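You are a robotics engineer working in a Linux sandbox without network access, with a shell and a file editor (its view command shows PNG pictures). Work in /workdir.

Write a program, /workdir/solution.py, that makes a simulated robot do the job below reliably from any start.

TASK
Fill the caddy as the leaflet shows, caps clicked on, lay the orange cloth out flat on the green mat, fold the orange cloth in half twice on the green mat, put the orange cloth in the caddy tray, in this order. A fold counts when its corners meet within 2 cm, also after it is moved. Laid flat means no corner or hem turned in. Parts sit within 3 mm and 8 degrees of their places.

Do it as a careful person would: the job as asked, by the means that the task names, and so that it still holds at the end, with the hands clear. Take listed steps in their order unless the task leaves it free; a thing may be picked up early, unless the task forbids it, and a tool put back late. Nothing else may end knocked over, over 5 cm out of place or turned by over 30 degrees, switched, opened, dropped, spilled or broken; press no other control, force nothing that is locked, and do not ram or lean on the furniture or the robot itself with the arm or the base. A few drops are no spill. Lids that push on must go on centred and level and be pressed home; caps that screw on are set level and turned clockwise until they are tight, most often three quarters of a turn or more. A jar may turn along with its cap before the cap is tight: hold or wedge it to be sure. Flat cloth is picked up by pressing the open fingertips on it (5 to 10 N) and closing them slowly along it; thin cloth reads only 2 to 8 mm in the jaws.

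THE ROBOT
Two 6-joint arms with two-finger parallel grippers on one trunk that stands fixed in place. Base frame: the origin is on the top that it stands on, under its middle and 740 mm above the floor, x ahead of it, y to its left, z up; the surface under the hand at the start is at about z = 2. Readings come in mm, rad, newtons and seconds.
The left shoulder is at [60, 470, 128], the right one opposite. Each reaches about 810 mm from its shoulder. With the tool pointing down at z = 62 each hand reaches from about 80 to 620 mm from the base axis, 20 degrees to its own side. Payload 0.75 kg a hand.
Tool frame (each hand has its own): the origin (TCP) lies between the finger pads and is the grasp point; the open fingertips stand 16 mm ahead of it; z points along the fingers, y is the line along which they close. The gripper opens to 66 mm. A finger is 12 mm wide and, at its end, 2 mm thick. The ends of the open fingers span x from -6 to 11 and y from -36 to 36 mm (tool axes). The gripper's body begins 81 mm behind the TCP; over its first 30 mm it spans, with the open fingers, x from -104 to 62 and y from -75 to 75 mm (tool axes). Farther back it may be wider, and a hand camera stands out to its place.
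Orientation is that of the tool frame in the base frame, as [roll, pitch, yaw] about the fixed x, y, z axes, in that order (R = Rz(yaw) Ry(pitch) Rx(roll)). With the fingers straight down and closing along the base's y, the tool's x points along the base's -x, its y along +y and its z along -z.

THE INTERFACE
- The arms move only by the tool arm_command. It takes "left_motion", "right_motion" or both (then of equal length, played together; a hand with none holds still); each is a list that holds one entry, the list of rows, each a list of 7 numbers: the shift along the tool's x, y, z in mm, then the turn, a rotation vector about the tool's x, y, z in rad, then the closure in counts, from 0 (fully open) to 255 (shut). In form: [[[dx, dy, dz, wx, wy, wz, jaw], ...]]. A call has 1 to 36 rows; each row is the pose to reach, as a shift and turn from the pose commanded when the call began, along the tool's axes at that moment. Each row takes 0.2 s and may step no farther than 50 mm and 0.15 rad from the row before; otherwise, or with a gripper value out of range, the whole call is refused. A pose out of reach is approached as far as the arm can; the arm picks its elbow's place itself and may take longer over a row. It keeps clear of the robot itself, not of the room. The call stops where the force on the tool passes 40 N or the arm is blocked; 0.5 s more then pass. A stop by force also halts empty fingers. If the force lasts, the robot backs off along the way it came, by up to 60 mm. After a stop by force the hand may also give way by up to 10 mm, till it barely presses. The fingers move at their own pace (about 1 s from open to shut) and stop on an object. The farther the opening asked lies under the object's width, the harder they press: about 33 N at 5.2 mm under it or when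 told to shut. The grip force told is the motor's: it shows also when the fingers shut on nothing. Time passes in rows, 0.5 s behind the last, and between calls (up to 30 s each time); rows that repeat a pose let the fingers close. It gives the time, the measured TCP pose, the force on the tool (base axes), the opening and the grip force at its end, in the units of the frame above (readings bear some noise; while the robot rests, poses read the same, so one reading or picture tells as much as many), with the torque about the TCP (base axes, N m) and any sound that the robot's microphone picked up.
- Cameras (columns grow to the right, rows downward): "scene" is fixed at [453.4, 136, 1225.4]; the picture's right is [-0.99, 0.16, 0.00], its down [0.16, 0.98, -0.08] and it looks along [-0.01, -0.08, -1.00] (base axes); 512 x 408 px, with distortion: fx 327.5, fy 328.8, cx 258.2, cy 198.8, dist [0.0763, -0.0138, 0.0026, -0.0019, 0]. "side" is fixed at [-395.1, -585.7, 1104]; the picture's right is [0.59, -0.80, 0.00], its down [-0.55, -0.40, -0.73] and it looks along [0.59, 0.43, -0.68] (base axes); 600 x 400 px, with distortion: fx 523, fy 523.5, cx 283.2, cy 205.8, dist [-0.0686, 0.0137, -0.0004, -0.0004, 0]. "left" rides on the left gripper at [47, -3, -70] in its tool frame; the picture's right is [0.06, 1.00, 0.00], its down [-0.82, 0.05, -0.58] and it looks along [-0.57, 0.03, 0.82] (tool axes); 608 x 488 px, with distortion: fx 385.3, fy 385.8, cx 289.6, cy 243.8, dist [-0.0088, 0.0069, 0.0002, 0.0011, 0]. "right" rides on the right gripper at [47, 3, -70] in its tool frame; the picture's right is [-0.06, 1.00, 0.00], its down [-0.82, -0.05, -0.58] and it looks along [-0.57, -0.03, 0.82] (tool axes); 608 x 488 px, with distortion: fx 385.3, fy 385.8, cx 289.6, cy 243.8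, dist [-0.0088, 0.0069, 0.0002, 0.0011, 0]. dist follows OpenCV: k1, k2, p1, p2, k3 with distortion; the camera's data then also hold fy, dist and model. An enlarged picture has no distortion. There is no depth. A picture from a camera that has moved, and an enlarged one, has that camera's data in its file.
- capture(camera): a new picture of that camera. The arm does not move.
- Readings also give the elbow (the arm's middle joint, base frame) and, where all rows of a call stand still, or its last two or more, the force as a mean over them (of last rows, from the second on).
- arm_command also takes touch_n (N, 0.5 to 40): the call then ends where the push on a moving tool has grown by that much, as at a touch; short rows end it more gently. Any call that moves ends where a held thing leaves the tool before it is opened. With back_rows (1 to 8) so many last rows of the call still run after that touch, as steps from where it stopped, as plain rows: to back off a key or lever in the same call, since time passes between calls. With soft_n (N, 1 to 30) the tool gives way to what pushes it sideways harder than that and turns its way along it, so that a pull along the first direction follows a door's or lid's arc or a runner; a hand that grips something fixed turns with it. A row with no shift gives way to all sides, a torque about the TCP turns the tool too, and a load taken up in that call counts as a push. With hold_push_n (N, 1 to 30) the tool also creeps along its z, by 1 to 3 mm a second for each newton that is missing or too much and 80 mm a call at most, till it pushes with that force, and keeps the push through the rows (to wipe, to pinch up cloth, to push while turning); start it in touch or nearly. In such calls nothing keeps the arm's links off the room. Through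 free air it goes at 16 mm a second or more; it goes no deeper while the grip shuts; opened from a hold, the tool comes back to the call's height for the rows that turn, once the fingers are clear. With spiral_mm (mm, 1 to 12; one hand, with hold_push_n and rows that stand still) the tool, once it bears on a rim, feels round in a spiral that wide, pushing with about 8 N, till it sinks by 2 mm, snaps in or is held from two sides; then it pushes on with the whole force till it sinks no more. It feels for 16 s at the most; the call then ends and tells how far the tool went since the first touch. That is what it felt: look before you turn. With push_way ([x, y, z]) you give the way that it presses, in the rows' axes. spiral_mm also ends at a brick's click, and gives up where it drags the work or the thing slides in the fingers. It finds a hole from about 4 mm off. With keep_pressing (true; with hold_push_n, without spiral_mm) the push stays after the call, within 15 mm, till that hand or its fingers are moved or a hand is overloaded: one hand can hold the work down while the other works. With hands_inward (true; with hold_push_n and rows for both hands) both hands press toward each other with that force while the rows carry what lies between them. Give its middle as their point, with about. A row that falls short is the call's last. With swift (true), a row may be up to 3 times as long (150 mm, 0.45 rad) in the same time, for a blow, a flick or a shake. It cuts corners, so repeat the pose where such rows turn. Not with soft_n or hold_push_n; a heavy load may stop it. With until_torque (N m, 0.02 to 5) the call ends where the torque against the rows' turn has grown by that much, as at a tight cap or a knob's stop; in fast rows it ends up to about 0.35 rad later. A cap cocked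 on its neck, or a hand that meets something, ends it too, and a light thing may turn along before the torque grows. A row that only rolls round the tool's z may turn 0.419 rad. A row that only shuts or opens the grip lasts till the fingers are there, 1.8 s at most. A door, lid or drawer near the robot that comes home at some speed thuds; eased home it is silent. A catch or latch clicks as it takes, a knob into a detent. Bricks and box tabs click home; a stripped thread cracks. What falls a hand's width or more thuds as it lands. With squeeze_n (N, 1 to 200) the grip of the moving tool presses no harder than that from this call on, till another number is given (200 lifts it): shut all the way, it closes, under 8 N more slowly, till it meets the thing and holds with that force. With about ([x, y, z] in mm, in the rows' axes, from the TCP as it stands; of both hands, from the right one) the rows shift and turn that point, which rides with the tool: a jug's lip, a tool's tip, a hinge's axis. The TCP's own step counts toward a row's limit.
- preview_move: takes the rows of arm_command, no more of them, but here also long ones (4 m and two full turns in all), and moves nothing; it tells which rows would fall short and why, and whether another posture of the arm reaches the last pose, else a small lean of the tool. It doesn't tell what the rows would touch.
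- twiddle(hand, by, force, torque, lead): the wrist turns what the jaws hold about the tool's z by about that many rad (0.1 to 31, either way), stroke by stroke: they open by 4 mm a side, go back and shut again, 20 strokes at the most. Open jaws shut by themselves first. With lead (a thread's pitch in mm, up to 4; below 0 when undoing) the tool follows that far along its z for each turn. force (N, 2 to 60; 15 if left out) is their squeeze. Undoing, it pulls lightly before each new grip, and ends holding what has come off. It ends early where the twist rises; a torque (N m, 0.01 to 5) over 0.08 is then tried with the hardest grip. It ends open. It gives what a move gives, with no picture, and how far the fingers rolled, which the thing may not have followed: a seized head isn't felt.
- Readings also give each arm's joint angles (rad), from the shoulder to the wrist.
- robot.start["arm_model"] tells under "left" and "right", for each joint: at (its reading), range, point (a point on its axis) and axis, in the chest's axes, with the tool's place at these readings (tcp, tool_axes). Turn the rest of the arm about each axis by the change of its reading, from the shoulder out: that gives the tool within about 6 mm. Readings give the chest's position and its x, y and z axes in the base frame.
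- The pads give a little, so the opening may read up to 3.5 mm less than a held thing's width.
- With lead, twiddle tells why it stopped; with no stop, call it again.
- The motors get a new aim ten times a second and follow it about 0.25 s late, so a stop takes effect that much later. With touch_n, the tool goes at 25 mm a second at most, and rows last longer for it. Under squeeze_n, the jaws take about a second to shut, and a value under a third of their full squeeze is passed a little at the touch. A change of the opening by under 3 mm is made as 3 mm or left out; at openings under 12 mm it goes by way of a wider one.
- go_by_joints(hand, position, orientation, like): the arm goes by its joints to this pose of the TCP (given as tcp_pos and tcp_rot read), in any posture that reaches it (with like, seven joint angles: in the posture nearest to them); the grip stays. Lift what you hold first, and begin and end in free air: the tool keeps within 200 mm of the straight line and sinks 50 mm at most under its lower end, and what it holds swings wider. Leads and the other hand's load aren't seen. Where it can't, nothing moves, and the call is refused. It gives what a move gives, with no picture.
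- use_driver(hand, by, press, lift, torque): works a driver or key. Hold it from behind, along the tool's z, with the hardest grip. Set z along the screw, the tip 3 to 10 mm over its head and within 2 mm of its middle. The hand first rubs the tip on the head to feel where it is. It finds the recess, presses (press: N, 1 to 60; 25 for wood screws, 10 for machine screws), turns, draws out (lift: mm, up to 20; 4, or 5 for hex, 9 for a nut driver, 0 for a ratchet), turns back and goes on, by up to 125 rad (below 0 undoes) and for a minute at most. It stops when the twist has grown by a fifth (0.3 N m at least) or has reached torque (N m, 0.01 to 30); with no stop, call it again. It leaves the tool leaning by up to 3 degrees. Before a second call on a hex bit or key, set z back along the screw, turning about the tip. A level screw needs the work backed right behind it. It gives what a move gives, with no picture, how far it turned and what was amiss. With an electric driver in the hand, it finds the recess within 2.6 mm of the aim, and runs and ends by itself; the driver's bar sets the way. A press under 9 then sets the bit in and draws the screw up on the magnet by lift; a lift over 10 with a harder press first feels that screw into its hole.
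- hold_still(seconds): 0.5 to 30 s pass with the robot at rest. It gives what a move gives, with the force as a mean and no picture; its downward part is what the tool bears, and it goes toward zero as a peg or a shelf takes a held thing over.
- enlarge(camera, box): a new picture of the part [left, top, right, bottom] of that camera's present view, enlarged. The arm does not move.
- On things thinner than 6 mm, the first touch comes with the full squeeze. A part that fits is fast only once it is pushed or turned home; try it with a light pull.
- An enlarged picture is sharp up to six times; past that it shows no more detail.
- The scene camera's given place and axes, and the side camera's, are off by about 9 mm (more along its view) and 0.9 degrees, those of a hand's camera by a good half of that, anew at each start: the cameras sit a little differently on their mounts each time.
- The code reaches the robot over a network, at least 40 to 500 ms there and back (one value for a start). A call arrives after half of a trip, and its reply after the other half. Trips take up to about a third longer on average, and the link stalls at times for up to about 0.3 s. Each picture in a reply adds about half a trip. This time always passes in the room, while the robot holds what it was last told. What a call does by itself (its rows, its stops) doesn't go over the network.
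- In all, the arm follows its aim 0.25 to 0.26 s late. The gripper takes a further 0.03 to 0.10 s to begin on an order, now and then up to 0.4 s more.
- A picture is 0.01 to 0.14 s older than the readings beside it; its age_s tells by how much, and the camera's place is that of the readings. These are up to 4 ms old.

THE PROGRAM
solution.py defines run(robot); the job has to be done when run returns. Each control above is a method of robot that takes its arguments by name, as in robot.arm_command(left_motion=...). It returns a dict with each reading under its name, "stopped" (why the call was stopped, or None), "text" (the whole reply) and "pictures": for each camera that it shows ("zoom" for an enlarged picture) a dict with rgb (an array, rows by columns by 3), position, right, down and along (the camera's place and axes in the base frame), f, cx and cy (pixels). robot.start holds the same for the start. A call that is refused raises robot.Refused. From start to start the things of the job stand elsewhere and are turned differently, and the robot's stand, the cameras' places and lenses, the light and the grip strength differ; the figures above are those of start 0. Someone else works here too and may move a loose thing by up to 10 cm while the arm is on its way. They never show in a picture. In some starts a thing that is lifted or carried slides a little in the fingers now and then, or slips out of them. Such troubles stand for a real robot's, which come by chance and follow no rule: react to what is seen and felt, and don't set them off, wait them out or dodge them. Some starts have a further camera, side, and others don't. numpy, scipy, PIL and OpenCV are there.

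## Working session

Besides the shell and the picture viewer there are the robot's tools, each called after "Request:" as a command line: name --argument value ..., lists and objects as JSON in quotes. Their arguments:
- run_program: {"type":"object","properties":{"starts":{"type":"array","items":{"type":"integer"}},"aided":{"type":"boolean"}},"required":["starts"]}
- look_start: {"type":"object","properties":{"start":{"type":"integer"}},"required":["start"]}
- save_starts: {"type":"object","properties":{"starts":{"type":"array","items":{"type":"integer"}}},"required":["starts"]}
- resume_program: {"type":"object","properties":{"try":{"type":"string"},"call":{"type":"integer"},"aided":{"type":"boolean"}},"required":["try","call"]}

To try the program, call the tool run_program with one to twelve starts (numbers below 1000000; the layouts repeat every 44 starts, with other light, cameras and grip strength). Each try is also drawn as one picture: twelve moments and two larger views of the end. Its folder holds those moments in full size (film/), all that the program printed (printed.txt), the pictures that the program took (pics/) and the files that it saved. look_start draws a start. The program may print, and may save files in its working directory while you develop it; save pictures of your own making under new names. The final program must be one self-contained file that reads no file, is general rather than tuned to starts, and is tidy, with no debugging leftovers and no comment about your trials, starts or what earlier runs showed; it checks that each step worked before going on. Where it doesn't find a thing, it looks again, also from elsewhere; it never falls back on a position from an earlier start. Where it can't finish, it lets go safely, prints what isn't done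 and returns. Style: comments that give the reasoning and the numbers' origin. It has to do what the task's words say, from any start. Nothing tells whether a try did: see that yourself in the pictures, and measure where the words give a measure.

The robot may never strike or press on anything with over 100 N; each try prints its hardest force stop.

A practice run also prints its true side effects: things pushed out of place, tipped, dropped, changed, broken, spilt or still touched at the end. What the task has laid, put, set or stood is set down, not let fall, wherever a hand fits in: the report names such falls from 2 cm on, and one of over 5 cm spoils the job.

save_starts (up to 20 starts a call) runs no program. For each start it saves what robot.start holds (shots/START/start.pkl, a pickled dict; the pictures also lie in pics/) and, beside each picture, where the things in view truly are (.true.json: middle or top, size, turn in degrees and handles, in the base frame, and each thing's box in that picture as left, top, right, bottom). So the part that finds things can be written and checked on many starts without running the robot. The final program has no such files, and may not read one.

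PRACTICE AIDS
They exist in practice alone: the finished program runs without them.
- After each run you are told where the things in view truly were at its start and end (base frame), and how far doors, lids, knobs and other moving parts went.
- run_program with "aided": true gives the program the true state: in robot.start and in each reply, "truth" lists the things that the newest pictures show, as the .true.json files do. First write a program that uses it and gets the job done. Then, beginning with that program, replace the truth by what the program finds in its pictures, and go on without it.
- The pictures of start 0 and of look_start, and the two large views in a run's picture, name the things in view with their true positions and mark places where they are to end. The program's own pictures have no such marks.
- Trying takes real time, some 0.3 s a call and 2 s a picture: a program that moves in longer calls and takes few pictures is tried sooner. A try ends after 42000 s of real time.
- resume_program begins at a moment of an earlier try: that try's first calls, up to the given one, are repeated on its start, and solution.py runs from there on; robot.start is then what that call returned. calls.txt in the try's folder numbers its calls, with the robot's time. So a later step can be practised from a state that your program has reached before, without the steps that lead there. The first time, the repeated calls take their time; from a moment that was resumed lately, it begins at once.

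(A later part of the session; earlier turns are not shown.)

```bash
cd /workdir; python3 kl.py 061 all 2>&1 | sed -E 's/ #[0-9]+(\[[^]]*\])/ \1/g' | cut -c1-900 | head -14
```

```text
46  [0.18/0.22] trailc1:2. far6.4/225Sc3:22.t292/202 wipec0:5 apex0.3c0:5.t234/219 [0.86/0.87] SMOOTH [0.93/0.94] SMOOTH [0.94/0.95] SMOOTH [0.97/0.97] FLATx. box [285. 149.] fill 0.916 hidden 39 !the layers of the cloth do not l [0.48/0.5] P(c3:3 c2:6).t253/240 !the cloth slipped out [0.23/0.26] trailc1:3. far4.6/325Sc3:10.t329/285 wipec2:5 apex0.6c2:7.t234/227 [0.93/0.95] SMOOTH [0.96/0.98] SMOOTH [0.97/0.99] SMOOTH [0.98/0.98] FLAT. box [282. 145.] fill 0.962 hidden 24 box [139. 139.] fill 0.965 hidden 0 box [145. 144.] fill 0.945 hidden 0 box [145. 138.] fill 0.945 hidden 0 OUT88 box [144. 135.] fill 0.911 hidden 0 OUT89 DONE
54  [0.17/0.19] trailc3:59. far1.1/249Sc1:5.t276/223 [0.65/0.67] trailc1:2. far1.0/288Tc3:56.t329/259 wipec0:12 apex1.6c0:13 !a hand has no room there [0.44/0.45] trailc2:5. far1.3/225-c3:58 far6.0/244Tc3:70.t306/218 wipec3:3 apex1.6c3:8 !a hand has no room there [0.32/0.33] trailc2:9. far8.3/256Tc0:63.t312/236 wipec3:2 apex1.7c3:2.t174/170 [0.66/0.69] P(c1:19 c0:56).t263/237 [0.78/0.79] P(c2:8 c3:2).t252/233 [0.94/0.95] SMOOTH [0.97/0.99] RUB1 [0.93/0.94] SMOOTH [0.95/0.96] SMOOTH [0.95/0.96] SMOOTH [0.96/0.98] FLAT. box [282. 142.] fill 0.970 hidden 26 box [144. 135.] fill 0.949 hidden 0 box [148. 142.] fill 0.935 hidden 0 !the layers of the cloth do not l [0.26/0.28] trailc3:105. far1.7/149-c3:40 far0.7/150Tc3:52x.t343/194 !the cloth slipped out [0.24/0.28] trailc3:46. far0.9/286Tc3:2.t320/252 wipec2:2 apex0.6c2:2.t228/201 [0.93/0.95] SMOOTH NOTDONE 1
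66  [0.16/0.2] trailc1:2. far0.9/264Tc3:2.t328/226 wipec0:3 apex0.8c0:16.t244/223 [0.81/0.83] P(c2:3 c1:4).t260/242 [0.93/0.93] SMOOTH [0.98/0.99] FLAT. box [245. 140.] fill 0.684 hidden 0 !the layers of the cloth do not l [0.28/0.31] trailc0:5. far1.1/319Tc2:3.t330/271 wipec3:2 apex0.7c3:1.t207/197 [0.86/0.88] SMOOTH [0.94/0.95] SMOOTH [0.95/0.97] SMOOTH [0.96/0.97] FLAT. box [285. 148.] fill 0.940 hidden 41 box [135. 137.] fill 0.980 hidden 0 box [136. 136.] fill 0.953 hidden 0 box [150. 139.] fill 0.950 hidden 0 OUT89 box [151. 138.] fill 0.952 hidden 0 OUT89 DONE
67  [0.17/0.2] trailc1:3. far4.8/300Tc3:12.t328/271 wipec2:3 apex0.5c2:2.t255/222 [0.43/0.47] trailc2:4. far2.2/225-c3:55 far1.6/249Tc0:90x.t319/217 wipec1:2 apex2.4c3:15.t187/183 [0.83/0.85] trailc0:13. far2.3/291Tc2:10.t320/256 wipec3:3 apex2.7c1:5.t192/187 [0.86/0.87] SMOOTH [0.92/0.94] SMOOTH [0.94/0.95] RUB0 [0.95/0.97] SMOOTH [0.96/0.97] SMOOTH [0.96/0.98] RUB0 [0.90/0.92] SMOOTH [0.96/0.98] SMOOTH [0.96/0.95] RUB0 [0.88/0.89] SMOOTH [0.96/0.97] SMOOTH [0.96/0.97] RUB0 [0.93/0.94] SMOOTH [0.96/0.97] SMOOTH [0.96/0.98] RUB0 [0.90/0.91] SMOOTH [0.96/0.96] SMOOTH [0.96/0.98] RUB0 [0.85/0.87] SMOOTH [0.96/0.97] The tip of one corner of the cloth stays turned in. FLAT. !a move was stopped: stopped in r [0.27/0.3] trailc3:50. far3.3/156-c1:96 far1.5/158Tc1:93.x. !a move was stopped: stopped in r [0.23/0.25] trailc0:66 NOTDONE 1
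70  [0.19/0.2] trailc1:18. far8.0/280Tc3:7. !a move was stopped: stopped in r [0.32/0.33] trailc1:43. far1.1/294Tc3:8.t315/252 wipec2:3 apex0.8c0:13.t216/196 [0.94/0.95] SMOOTH [0.96/0.97] SMOOTH [0.97/0.98] RUB1 [0.92/0.93] SMOOTH [0.97/0.97] SMOOTH [0.96/0.98] RUB1 [0.89/0.9] SMOOTH [0.96/0.97] SMOOTH [0.96/0.98] SMOOTH [0.97/0.98] FLAT. box [279. 145.] fill 0.960 hidden 27 box [139. 139.] fill 0.962 hidden 0 box [144. 146.] fill 0.936 hidden 0 box [149. 143.] fill 0.929 hidden 0 OUT96 box [149. 144.] fill 0.846 hidden 0 !the layers of the cloth do not l [0.23/0.26]. !the cloth lay out of the right h [0.23/0.26] trailc0:5. far1.2/321Tc2:4.t326/278 wipec1:2 apex2.0c1:7.t220/209 [0.92/0.94] SMOOTH [0.96/0.97] RUB2 [0.90/0.92] SMOOTH [0.94/0.95] RUB2 [0.85/0.87] SMOOTH [0.96/0.97] RUB0 [0.88/0.89] SMOOTH [0.93/0.95] SMOOTH [0.96/0.97] RUB0 [0.92/0.93] SMOOTH NOTDONE 1
71  NOTDONE 0
74  [0.17/0.19] trailc1:2. far1.2/235Tc3:4x !a hand has no room there [0.34/0.37] trailc2:1. far1.5/311Tc0:16.t325/268 wipec1:4 apex0.7c1:4.t238/204 [0.89/0.91] SMOOTH [0.95/0.98] SMOOTH [0.97/0.99] FLAT. box [281. 146.] fill 0.941 hidden 74 box [139. 142.] fill 0.954 hidden 0 box [147. 137.] fill 0.938 hidden 0 box [146. 147.] fill 0.922 hidden 0 OUT95 box [148. 144.] fill 0.890 hidden 0 !the layers of the cloth do not l [0.24/0.27]. !the cloth lay out of the right h [0.28/0.3] trailc2:25. far0.6/314Tc0:4. !a move was stopped: stopped in r [0.28/0.32] trailc3:57. far1.5/209-c2:6 far9.0/212Tc2:34x.t229/194 [0.28/0.3] trailc2:45. far7.4/231Tc0:45.t237/203 [0.39/0.41] trailc2:20. far1.3/263Tc0:39.t333/228 wipec1:7 apex1.5c1:12. !a move was stopped: stopped in r [0.28/0.3] trailc2:9. far2.2/324Tc0:3.t329/284 wipec1:6 apex5.3c3:26xxx !the pinch missed the cloth [0.53/0.55] trailc0:3 NOTDONE 
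75  [0.19/0.21] trailc1:15. far0.8/247Sc3:4.t314/223 wipec2:3 apex0.3c2:1.t209/182 [0.59/0.61] trailc1:46. far3.0/255-c3:4 far7.3/215Tc2:35. !a move was stopped: stopped in r [0.28/0.32] trailc2:51. far5.3/293Sc0:14.t336/262 wipec1:13 apex1.2c1:20.t247/219 [0.84/0.86] SMOOTH [0.95/0.96] SMOOTH [0.97/0.97] SMOOTH [0.98/0.98] SMOOTH [0.98/0.98] P(c0:3 c1:4).t249/247 [0.89/0.9] SMOOTH [0.98/0.97] FLAT. box [283. 146.] fill 0.953 hidden 89 box [139. 138.] fill 0.973 hidden 0 box [149. 136.] fill 0.924 hidden 0 !the layers of the cloth do not l [0.25/0.27] trailc0:19. far1.0/246Tc3:72.t256/209 [0.26/0.29] trailc1:53. far1.1/252Sc3:19.t292/224 wipec2:2 apex1.1c0:8.t255/212 [0.80/0.83] trailc0:3 NOTDONE 1
76  [0.16/0.19] trailc1:3. far1.0/303Tc3:3.t325/266 wipec0:13 apex0.2c0:13.t231/211 [0.92/0.94] SMOOTH [0.95/0.97] RUB3 [0.86/0.89] SMOOTH [0.96/0.97] SMOOTH [0.97/0.99] FLAT. box [281. 144.] fill 0.955 hidden 44 box [138. 144.] fill 0.960 hidden 0 box [144. 144.] fill 0.936 hidden 0 box [144. 138.] fill 0.934 hidden 0 OUT95 box [143. 137.] fill 0.935 hidden 0 OUT97 DONE
81  [0.18/0.2] trailc1:3. far7.3/226Tc3:15.t231/211 [0.61/0.61] P(c3:2 c0:5).t253/238 [0.89/0.9] SMOOTH [0.98/1.0] FLAT. box [279. 145.] fill 0.956 hidden 75 box [136. 138.] fill 0.968 hidden 0 box [137. 138.] fill 0.969 hidden 0 box [161. 140.] fill 0.909 hidden 0 !the layers of the cloth do not l [0.26/0.27]. !the cloth lay out of the right h [0.23/0.26] trailc1:35. far2.1/285Tc3:3.t321/244 wipec0:10 apex0.7c0:3.t241/211 [0.91/0.93] SMOOTH [0.95/0.96] SMOOTH [0.96/0.98] RUB1 [0.91/0.92] SMOOTH [0.96/0.97] SMOOTH [0.96/0.98] SMOOTH [0.97/0.98] SMOOTH [0.96/0.98] RUB1 [0.89/0.91] SMOOTH [0.96/0.98] SMOOTH [0.97/0.99] SMOOTH [0.97/0.98] FLAT. box [282. 147.] fill 0.949 hidden 73 box [144. 140.] fill 0.945 hidden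 0 box [150. 139.] fill 0.953 hidden 0 !the layers of the cloth do not l [0.26/0.27] trailc2:111. far4.1/241Tc0:2.t293/213 wipec1:2 apex1.6c1:8.t218/201 [0.93/0.95] SMOOTH NOTDONE 
82  [0.18/0.2] trailc1:2. far3.2/290Tc3:39xx !the cloth is not where it was [0.30/0.33] trailc0:15. far3.1/184-c3:34 far3.0/184Tc3:30.t185/179 [0.35/0.38] trailc1:15. far3.6/240Sc3:41.t294/216 wipec0:2 apex1.1c0:0. !a hand has no room there [0.59/0.59] P(c0:3 c1:9).t240/216 [0.90/0.91] SMOOTH [0.97/0.98] SMOOTH [0.97/0.99] SMOOTH [0.98/0.98] FLAT. box [288. 145.] fill 0.950 hidden 35 box [146. 141.] fill 0.934 hidden 0 box [151. 144.] fill 0.904 hidden 0 !the layers of the cloth do not l [0.26/0.28] trailc3:108. far2.1/253Tc1:4.t286/215 [0.61/0.61] trailc2:3. far4.5/313Tc0:10. !a hand has no room there [0.36/0.39] trailc1:1. far1.0/312Tc3:27.t323/268 wipec2:3 apex1.5c2:21.t216/201 [0.79/0.81] trailc1:2. far3.2/300Tc3:18.t323/277 wipec2:11 apex1.0c2:8.t224/194 [0.92/0.93] SMOOTH [0.97/0.98] SMOOTH NOTDONE 1
84  [0.18/0.2] trailc1:10. far1.2/261Tc3:25.t280/231 !the cloth slipped out [0.54/0.55] trailc0:6. far1.3/341Tc2:6.t336/304 wipec3:12 apex1.2c3:13.t225/215 [0.93/0.95] SMOOTH [0.97/0.97] SMOOTH [0.98/0.99] SMOOTH [0.98/1.0] SMOOTH [0.98/0.99] P(c2:3 c3:4)x.t243/237 [0.94/0.96] SMOOTH [0.98/1.0] FLAT. box [284. 146.] fill 0.961 hidden 30 box [136. 137.] fill 0.980 hidden 0 box [135. 143.] fill 0.947 hidden 0 box [152. 134.] fill 0.928 hidden 0 OUT95 box [155. 137.] fill 0.918 hidden 0 OUT94 DONE
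```

```bash
cd /workdir; ls | head -100; wc -l src/*
```

```text
an1.py
base.py
cache_o.pkl
cal.pkl
cal2.pkl
cl.py
col.py
cz.py
cz2.py
dry.py
dry2.py
dry3.py
dry4.py
dry5.py
dry6.py
dry7.py
dry8.py
dry9.py
e1.py
e2.py
e3.py
ed.py
f_cloth_old.py
f_cloth_v2.py
f_cloth_v3.py
f_cloth_v5.py
f_cloth_v6.py
f_cloth_v7.py
f_cloth_v8.py
f_cloth_v9.py
fit0.py
fit1.py
fit2.py
fit3.py
fit4.py
fit5.py
fit6.py
fl.py
fq.py
fs.py
fw.py
g_fold_v2.py
g_fold_v8.py
kl.py
last.sh
lay.py
lay2.py
lay3.py
mk.sh
mont.py
off.py
pairs.py
pics
pl2.py
pl3.py
plan.py
pm.py
pq.py
pr2.py
prof.py
ps.py
ps2.py
pv.py
pw.py
reach.py
runs
shots
smoke.py
solution.py
src
st.py
start0
summ.py
t1.py
t10.py
t11.py
t12.py
t13.py
t14.py
t2.py
t20.py
t21.py
t22.py
t3.py
t30.py
t31.py
t32.py
t33.py
t4.py
t40.py
t41.py
t5.py
t50.py
t51.py
t52.py
t6.py
t7.py
t8.py
t9.py
   310 src/a_core.py
   347 src/b_sight.py
   289 src/c_rig.py
   315 src/d_parts.py
    76 src/dev.py
    18 src/devc.py
    34 src/devk.py
   444 src/e_caddy.py
   722 src/f_cloth.py
   258 src/g_fold.py
    68 src/h_main.py
  2881 total
```

```bash
cd /workdir; cat runs/061_start71/out.txt | head -80; ls runs/061_start71 | head -30
```

```text
  #7 sight left n=324 share=0.96 tip moved [ 44.4  14.5 -12.8] rot 7.35
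  #9 sight left n=234 share=0.97 tip moved [12.1 -2.4  3.3] rot 0.68
  #11 sight left n=179 share=1.00 tip moved [-0.2 -2.9 -8. ] rot 0.68
  #13 sight left n=241 share=0.99 tip moved [2.2 0.6 0.6] rot 0.55
  #15 sight left n=229 share=1.00 tip moved [ 0.3  0.3 -0.1] rot 0.07
  #17 sight left n=164 share=0.98 tip moved [-0.3  0.5 -0.1] rot 0.09
  #19 sight left n=149 share=1.00 tip moved [-0.5 -0.1 -0.5] rot 0.11
  #21 sight left n=254 share=1.00 tip moved [-0.3 -0.2  0.2] rot 0.14
  #23 sight left n=131 share=1.00 tip moved [ 0.   0.3 -0.2] rot 0.13
  #25 sight left n=108 share=1.00 tip moved [ 0.  -0.1 -0. ] rot 0.15
  #27 sight left n=124 share=0.99 tip moved [-0.1  0.   0.1] rot 0.19
  #29 sight left n=104 share=1.00 tip moved [ 0.3 -0.2 -0.5] rot 0.09
  #31 sight left n=84 share=1.00 tip moved [-0.  -0.1 -0. ] rot 0.12
  #33 sight left n=148 share=1.00 tip moved [ 0.1 -0.2 -0.1] rot 0.05
  #35 sight left n=253 share=1.00 tip moved [-0.3 -0.5  0.1] rot 0.10
  #37 no sighting left
  #39 sight left n=109 share=1.00 tip moved [-0.   0.   0.1] rot 0.11
  #41 no sighting left
  #43 no sighting left
  #45 sight left n=84 share=1.00 tip moved [ 0.1  0.1 -0. ] rot 0.20
  #47 sight left n=150 share=1.00 tip moved [ 0.2  0.1 -0.3] rot 0.06
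Traceback (most recent call last):
  File "solution.py", line 2887, in run
    if CLOTH_ONLY: job.rig.survey(); job.rig.caddy.empty=set(); job.put_cloth_away()
                   ~~~~~~~~~~~~~~^^
  File "solution.py", line 941, in survey
    raise Trouble("the %s hand's camera could not be calibrated" % arm.name)
<run_path>.Trouble: the left hand's camera could not be calibrated

NOTDONE 0
calls.txt
film
film.png
log.pkl
out.txt
pics
printed.txt
solution.py
start.pkl
```

```bash
cd /workdir; cat src/a_core.py
```

```text
import copy
import itertools
import re

import cv2
import numpy as np
from scipy.ndimage import binary_fill_holes, distance_transform_edt, gaussian_filter1d, map_coordinates
from scipy.optimize import least_squares
from scipy.spatial import cKDTree
from scipy.spatial.transform import Rotation

# ---------------------------------------------------------------------------
# Geometry.  Lengths are mm and angles rad; a pose is (position, axes as columns).
# ---------------------------------------------------------------------------

X, Y, Z = np.eye(3)


class Trouble(Exception):
    """A step could not be done, and trying on would not help."""


class Setback(Trouble):
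    """An attempt went wrong, and another may go better."""


def turn(vector):
    return cv2.Rodrigues(np.asarray(vector, float))[0]


def turn_of(axes):
    return Rotation.from_matrix(axes).as_rotvec()


def unit(vector):
    vector = np.asarray(vector, float)
    return vector / (np.linalg.norm(vector, axis=-1, keepdims=True) + 1e-12)


def length(vector):
    return np.linalg.norm(vector, axis=-1)


def wrap(angle):
    return (angle + np.pi) % (2 * np.pi) - np.pi


def level(angle):
    """The level unit vector with this bearing."""
    return np.array([np.cos(angle), np.sin(angle), 0.0])


def bearing(vector):
    return np.arctan2(vector[1], vector[0])


def at_height(point, z):
    return np.array([point[0], point[1], z], float)


def tool_axes(heading, lean=0.0, spin=0.0):
    """Fingers down, then leant to point along the heading, then rolled about themselves."""
    return turn(Z * heading) @ turn(-Y * lean) @ np.diag([-1.0, 1.0, -1.0]) @ turn(Z * spin)


def raised(pose, height):
    return pose[0] + height * Z, pose[1]


def between(first, last, share):
    return (first[0] + share * (last[0] - first[0]),
            first[1] @ turn(share * turn_of(first[1].T @ last[1])))


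class Camera:
    """A picture with the lens and the pose that it was taken with."""

    def __init__(self, picture, gains=None):
        self.rgb = picture["rgb"] if gains is None else np.minimum(picture["rgb"] * gains, 255).round().astype(np.uint8)
        self.smooth = cv2.GaussianBlur(self.rgb.astype(np.float32), (0, 0), 0.7)
        self.position = np.array(picture["position"], float)
        u, _, vt = np.linalg.svd(np.array([picture[k] for k in ("right", "down", "along")], float).T)
        self.axes = u @ vt
        self.focus = np.array([picture["f"], picture.get("fy", picture["f"])], float)
        self.middle = np.array([picture["cx"], picture["cy"]], float)
        self.dist = np.array(picture.get("dist", [0] * 5), float)

    def placed(self, position, axes):
        other = copy.copy(self)
        other.position, other.axes = position, axes
        return other

    def nudged(self, change):
        return self.placed(self.position + change[:3], turn(change[3:6]) @ self.axes)

    def depth(self, points):
        return (np.asarray(points) - self.position) @ self.axes[:, 2]

    def project(self, points):
        local = (np.asarray(points, float) - self.position) @ self.axes
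        # The lens model holds only near the picture, so what lies far outside is pinned there.
        x, y = (np.clip(local[..., k] / np.maximum(local[..., 2], 1e-3), -1.5, 1.5) for k in (0, 1))
        k1, k2, p1, p2, k3 = self.dist
        r2 = x * x + y * y
        gain = 1 + r2 * (k1 + r2 * (k2 + r2 * k3))
        bent = np.stack([x * gain + 2 * p1 * x * y + p2 * (r2 + 2 * x * x),
                         y * gain + p1 * (r2 + 2 * y * y) + 2 * p2 * x * y], -1)
        return bent * self.focus + self.middle

    def sees(self, points, margin=3):
        pixels = self.project(points)
        size = np.array(self.rgb.shape[1::-1])
        return (self.depth(points) > 20) & np.all((pixels >= margin) & (pixels <= size - 1 - margin), -1)

    def rays(self, pixels):
        matrix = np.array([[self.focus[0], 0, self.middle[0]], [0, self.focus[1], self.middle[1]], [0, 0, 1]])
        pixels = np.asarray(pixels, float)
        flat = cv2.undistortPoints(pixels.reshape(-1, 1, 2), matrix, self.dist).reshape(-1, 2)
        return (np.c_[flat, np.ones(len(flat))] @ self.axes.T).reshape(pixels.shape[:-1] + (3,))

    def on_plane(self, pixels, z):
        rays = self.rays(pixels)
        return self.position + rays * ((z - self.position[2]) / rays[..., 2])[..., None]


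def sample(image, pixels, order=1):
    return map_coordinates(image, [pixels[..., 1], pixels[..., 0]], order=order, mode="nearest")


# ---------------------------------------------------------------------------
# One arm: its kinematics, and how the truth and the command differ from its readings.
# ---------------------------------------------------------------------------

# Shoulder to elbow, elbow to wrist, wrist to TCP, the upper arm's kink and the joints' ranges,
# all from robot.start["arm_model"].  Joints: waist, shoulder, elbow, roll, pitch, roll.
UPPER_ARM, FOREARM, WRIST, KINK = 305.9, 300.0, 199.7, 0.1956
LOWEST = np.array([-3.0, -1.78, 0.20, -3.0, 0.05, -3.0])
HIGHEST = np.array([3.0, 1.21, 3.05, 3.0, 2.15, 3.0])
FLANGE = np.array([[0, 0, 1], [0, 1, 0], [-1, 0, 0.0]])
# A soft joint stops short of its command: by its give times the arm's weight on it (rad per
# kg m) and by its friction (rad).  Both are first guesses; Arm.learn() refines them.
GIVE = np.array([0, -0.018, -0.027, -0.3, 0, 0])
FRICTION = np.array([0.005, 0.010, 0.0105, 0.0035, 0.006, 0.007])
# How much each joint yields to a torque, against the others.
SOFTNESS = np.array([1, 1, 1.5, 4, 4, 4])
# How far each error of an arm is to be expected from zero.  The task's text gives "some
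# millimetres and 2 to 6 degrees" at the tool, and 5 mm and half a degree for a hand's camera.
ERROR_SPREAD = np.r_[0.015, [0.03] * 5,     # the joints' zeros
                     0.05, 0.05, 0.1, 0.1,  # bending under weight, shoulder to wrist pitch
                     4, 4, 4, 0.01, 0.01,   # the foot's place and tilt
                     [3.5] * 3, [0.006] * 3]  # the camera on its mount


class Arm:
    def __init__(self, name, start):
        self.name = name
        self.shoulder = np.array(start["arm_model"][name]["point"][1], float) + [0, 0, start["chest position"][2]]
        self.errors = np.zeros(len(ERROR_SPREAD))
        # The left arm is the right one's mirror image, so three of its joints count backwards.
        self.signs = np.array([-1, 1, 1, -1, 1, -1]) if name == "left" else np.ones(6)
        self.jaw = 0
        self.read(start)
        self.way = np.zeros(6)
        self.lead = np.array([-FRICTION, 0 * FRICTION, FRICTION])
        self.goal = self.q
        self.aim = self.forward(self.q + GIVE * self.weight(self.q))
        self.aim_known = False
        self.target = None
        # The camera's mount as the task's text gives it: pitched by 35 degrees, rolled by 0.06 rad.
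        roll = turn(Z * (-0.06 if name == "left" else 0.06))
        self.mount = (roll @ [47.0, 0, -70.0], roll @ turn(-Y * np.radians(35)) @ turn(Z * np.pi / 2))
        self.lens = Camera(start["pictures"][name])
        self.sightings, self.tips, self.gains = [], None, None

    def read(self, reply):
        self.reading = (np.array(reply[self.name + "_tcp_pos"], float),
                        Rotation.from_euler("xyz", reply[self.name + "_tcp_rot"]).as_matrix())
        self.q = np.array(reply[self.name + "_joint angles"])[[0, 1, 3, 4, 5, 6]] * self.signs
        self.width = reply[self.name + "_width"]
        self.force = np.array(reply[self.name + "_wrist_force"], float)

    def links(self, q):
        """The tool's pose, and each joint's axis and a point on it."""
        waist = turn(Z * q[0])
        upper = waist @ turn(Y * (q[1] + KINK - np.pi / 2))
        fore = upper @ turn(Y * (q[2] - KINK))
        rolled = fore @ turn(X * q[3])
        hand = rolled @ turn(Y * q[4]) @ turn(X * q[5])
        elbow = self.shoulder + UPPER_ARM * upper[:, 0]
        wrist = elbow + FOREARM * fore[:, 0]
        return ((wrist + WRIST * hand[:, 0], hand @ FLANGE),
                np.array([Z, waist[:, 1], waist[:, 1], fore[:, 0], rolled[:, 1], hand[:, 0]]),
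                np.array([self.shoulder, self.shoulder, elbow, wrist, wrist, wrist]))

    def forward(self, q):
        return self.links(q)[0]

    def inverse(self, pose):
        """The joints for a pose, with the wrist bent the way that it starts; None out of reach."""
        position, axes = pose
        wrist = position - WRIST * axes[:, 2] - self.shoulder
        cosine = (wrist @ wrist - UPPER_ARM ** 2 - FOREARM ** 2) / (2 * UPPER_ARM * FOREARM)
        if abs(cosine) > 1.04:
            return None
        bend = np.arccos(np.clip(cosine, -1, 1))
        rise = (np.arctan2(wrist[2], np.hypot(wrist[0], wrist[1]))
                + np.arctan2(FOREARM * np.sin(bend), UPPER_ARM + FOREARM * np.cos(bend)))
        m = (turn(Z * bearing(wrist)) @ turn(Y * (bend - rise))).T @ axes @ FLANGE.T
        return np.array([bearing(wrist), np.pi / 2 - rise - KINK, bend + KINK, np.arctan2(m[1, 0], -m[2, 0]),
                         np.arccos(np.clip(m[0, 0], -1, 1)), np.arctan2(m[0, 1], m[0, 2])])

    def weight(self, q):
        """The arm's weight as a moment about each joint (kg m), from rough masses of its links."""
        (position, axes), joint_axes, points = self.links(q)
        centres = np.array([(points[1] + points[2]) / 2, (points[2] + points[3]) / 2, points[3],
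                            position - 90 * axes[:, 2]])
        masses = np.array([1.0, 0.9, 0.3, 0.8]) * (np.array([2, 3, 5, 6]) > np.arange(6)[:, None])
        arms = masses @ centres - masses.sum(1)[:, None] * points
        return (arms[:, 0] * joint_axes[:, 1] - arms[:, 1] * joint_axes[:, 0]) / 1000

    def joint_errors(self, q):
        return self.errors[:6] + np.r_[0, self.errors[6:10], 0] * self.weight(q)

    def truly(self, q):
        """Where the tool truly is when the joints read q."""
        position, axes = self.forward(q + self.joint_errors(q))
        tilt = turn([self.errors[13], self.errors[14], 0])
        return self.shoulder + self.errors[10:13] + tilt @ (position - self.shoulder), tilt @ axes

    def joints_for(self, pose, slack=0.0):
        """What the joints have to read for the tool to be truly at this pose; None out of reach.

        A joint that would pass its end by less than `slack` stays at that end.
        """
        tilt = turn([self.errors[13], self.errors[14], 0]).T
        true_q = self.inverse((self.shoulder + tilt @ (pose[0] - self.shoulder - self.errors[10:13]), tilt @ pose[1]))
        if true_q is None:
            return None
        q = true_q - self.joint_errors(true_q - self.errors[:6])
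        return np.clip(q, LOWEST, HIGHEST) if np.all((q > LOWEST - slack) & (q < HIGHEST + slack)) else None

    def reaches(self, pose, elbow=0.45):
        """Whether the pose can be had with elbow and wrist bent; straight, they fall short of commands."""
        q = self.joints_for(pose)
        return q is not None and q[2] > elbow and q[4] > 0.22

    def follows(self, poses):
        """Whether the tool can go through these poses along straight lines, with no joint passing its end."""
        plan = [self.joints_for(between(a, b, share), 0.05) for a, b in zip(poses, poses[1:]) for share in np.linspace(0, 1, 7)]
        return all(q is not None for q in plan) and np.abs(np.diff(plan, axis=0)).max() < 1.2

    def read_camera(self, camera):
        """A picture's own pose is free of the readings' noise, so it gives the joints best."""
        axes = camera.axes @ self.mount[1].T
        q = self.inverse((camera.position - axes @ self.mount[0], axes))
        if q is not None and np.abs(q - self.q).max() < 0.1:
            self.q = q

    def true_mount(self, errors=None):
        errors = self.errors if errors is None else errors
        return self.mount[0] + errors[15:18], turn(errors[18:21]) @ self.mount[1]

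    def eye(self, pose):
        """The hand camera's pose when the tool is at this one."""
        offset, axes = self.true_mount()
        return pose[0] + pose[1] @ offset, pose[1] @ axes

    def eye_slopes(self, q):
        """How the hand camera shifts and turns with each of the arm's errors, as columns."""
        pose, joint_axes, points = self.links(q + self.joint_errors(q))
        eye, none = self.eye(pose)[0], np.zeros((3, 3))
        joints = np.c_[np.cross(joint_axes, eye - points), joint_axes].T
        tilts = np.c_[np.cross([X, Y], eye - self.shoulder), [X, Y]].T
        return np.c_[joints, (joints * self.weight(q))[:, 1:5], np.r_[np.eye(3), none], tilts,
                     np.r_[pose[1], none], np.r_[none, pose[1]]]

    @property
    def pose(self):
        return self.truly(self.q)

    def heading(self, point):
        return bearing(np.asarray(point)[:2] - self.shoulder[:2])

    def sinking_way(self):
        """The way to shift the command so that the soft joints press straight down and don't wander."""
        (position, _), joint_axes, points = self.links(self.q)
        slopes = np.cross(joint_axes, position - points)
        # Friction holds part of the load, so that about 0.7 of the springs' give shows.
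        return unit(0.7 * unit(-(SOFTNESS * slopes[:, 2]) @ slopes) - 0.3 * Z)

    def command_for(self, q):
        """The pose to command so that the joints go on to q, given the way that each goes."""
        change = q - self.goal
        self.way = np.where(np.abs(change) > 3e-4, np.sign(change), self.way)
        self.goal = np.where(np.abs(change) > 3e-4, q, self.goal)
        self.aim_q = q + GIVE * self.weight(q) + self.lead[self.way.astype(int) + 1, np.arange(6)]
        return self.forward(self.aim_q)

    def learn(self, start_q):
        """After a free move: what is left to the goal corrects the command or the joints' leads."""
        short = self.goal - self.q
        if not self.aim_known:
            # Pressing shifts the command by an amount that isn't told, but doesn't turn it.
            self.aim = (self.aim[0] + self.reading[0] - self.forward(self.goal)[0], self.aim[1])
            self.aim_known = True
        elif np.abs(short).max() < 0.04:
            moved = np.abs(self.q - start_q) > 0.001
            self.lead[self.way.astype(int) + 1, np.arange(6)] += 0.6 * short * moved
            usual = np.outer([-1, 0, 1], FRICTION)
            self.lead = usual + np.clip(self.lead - usual, -0.015, 0.015)
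```

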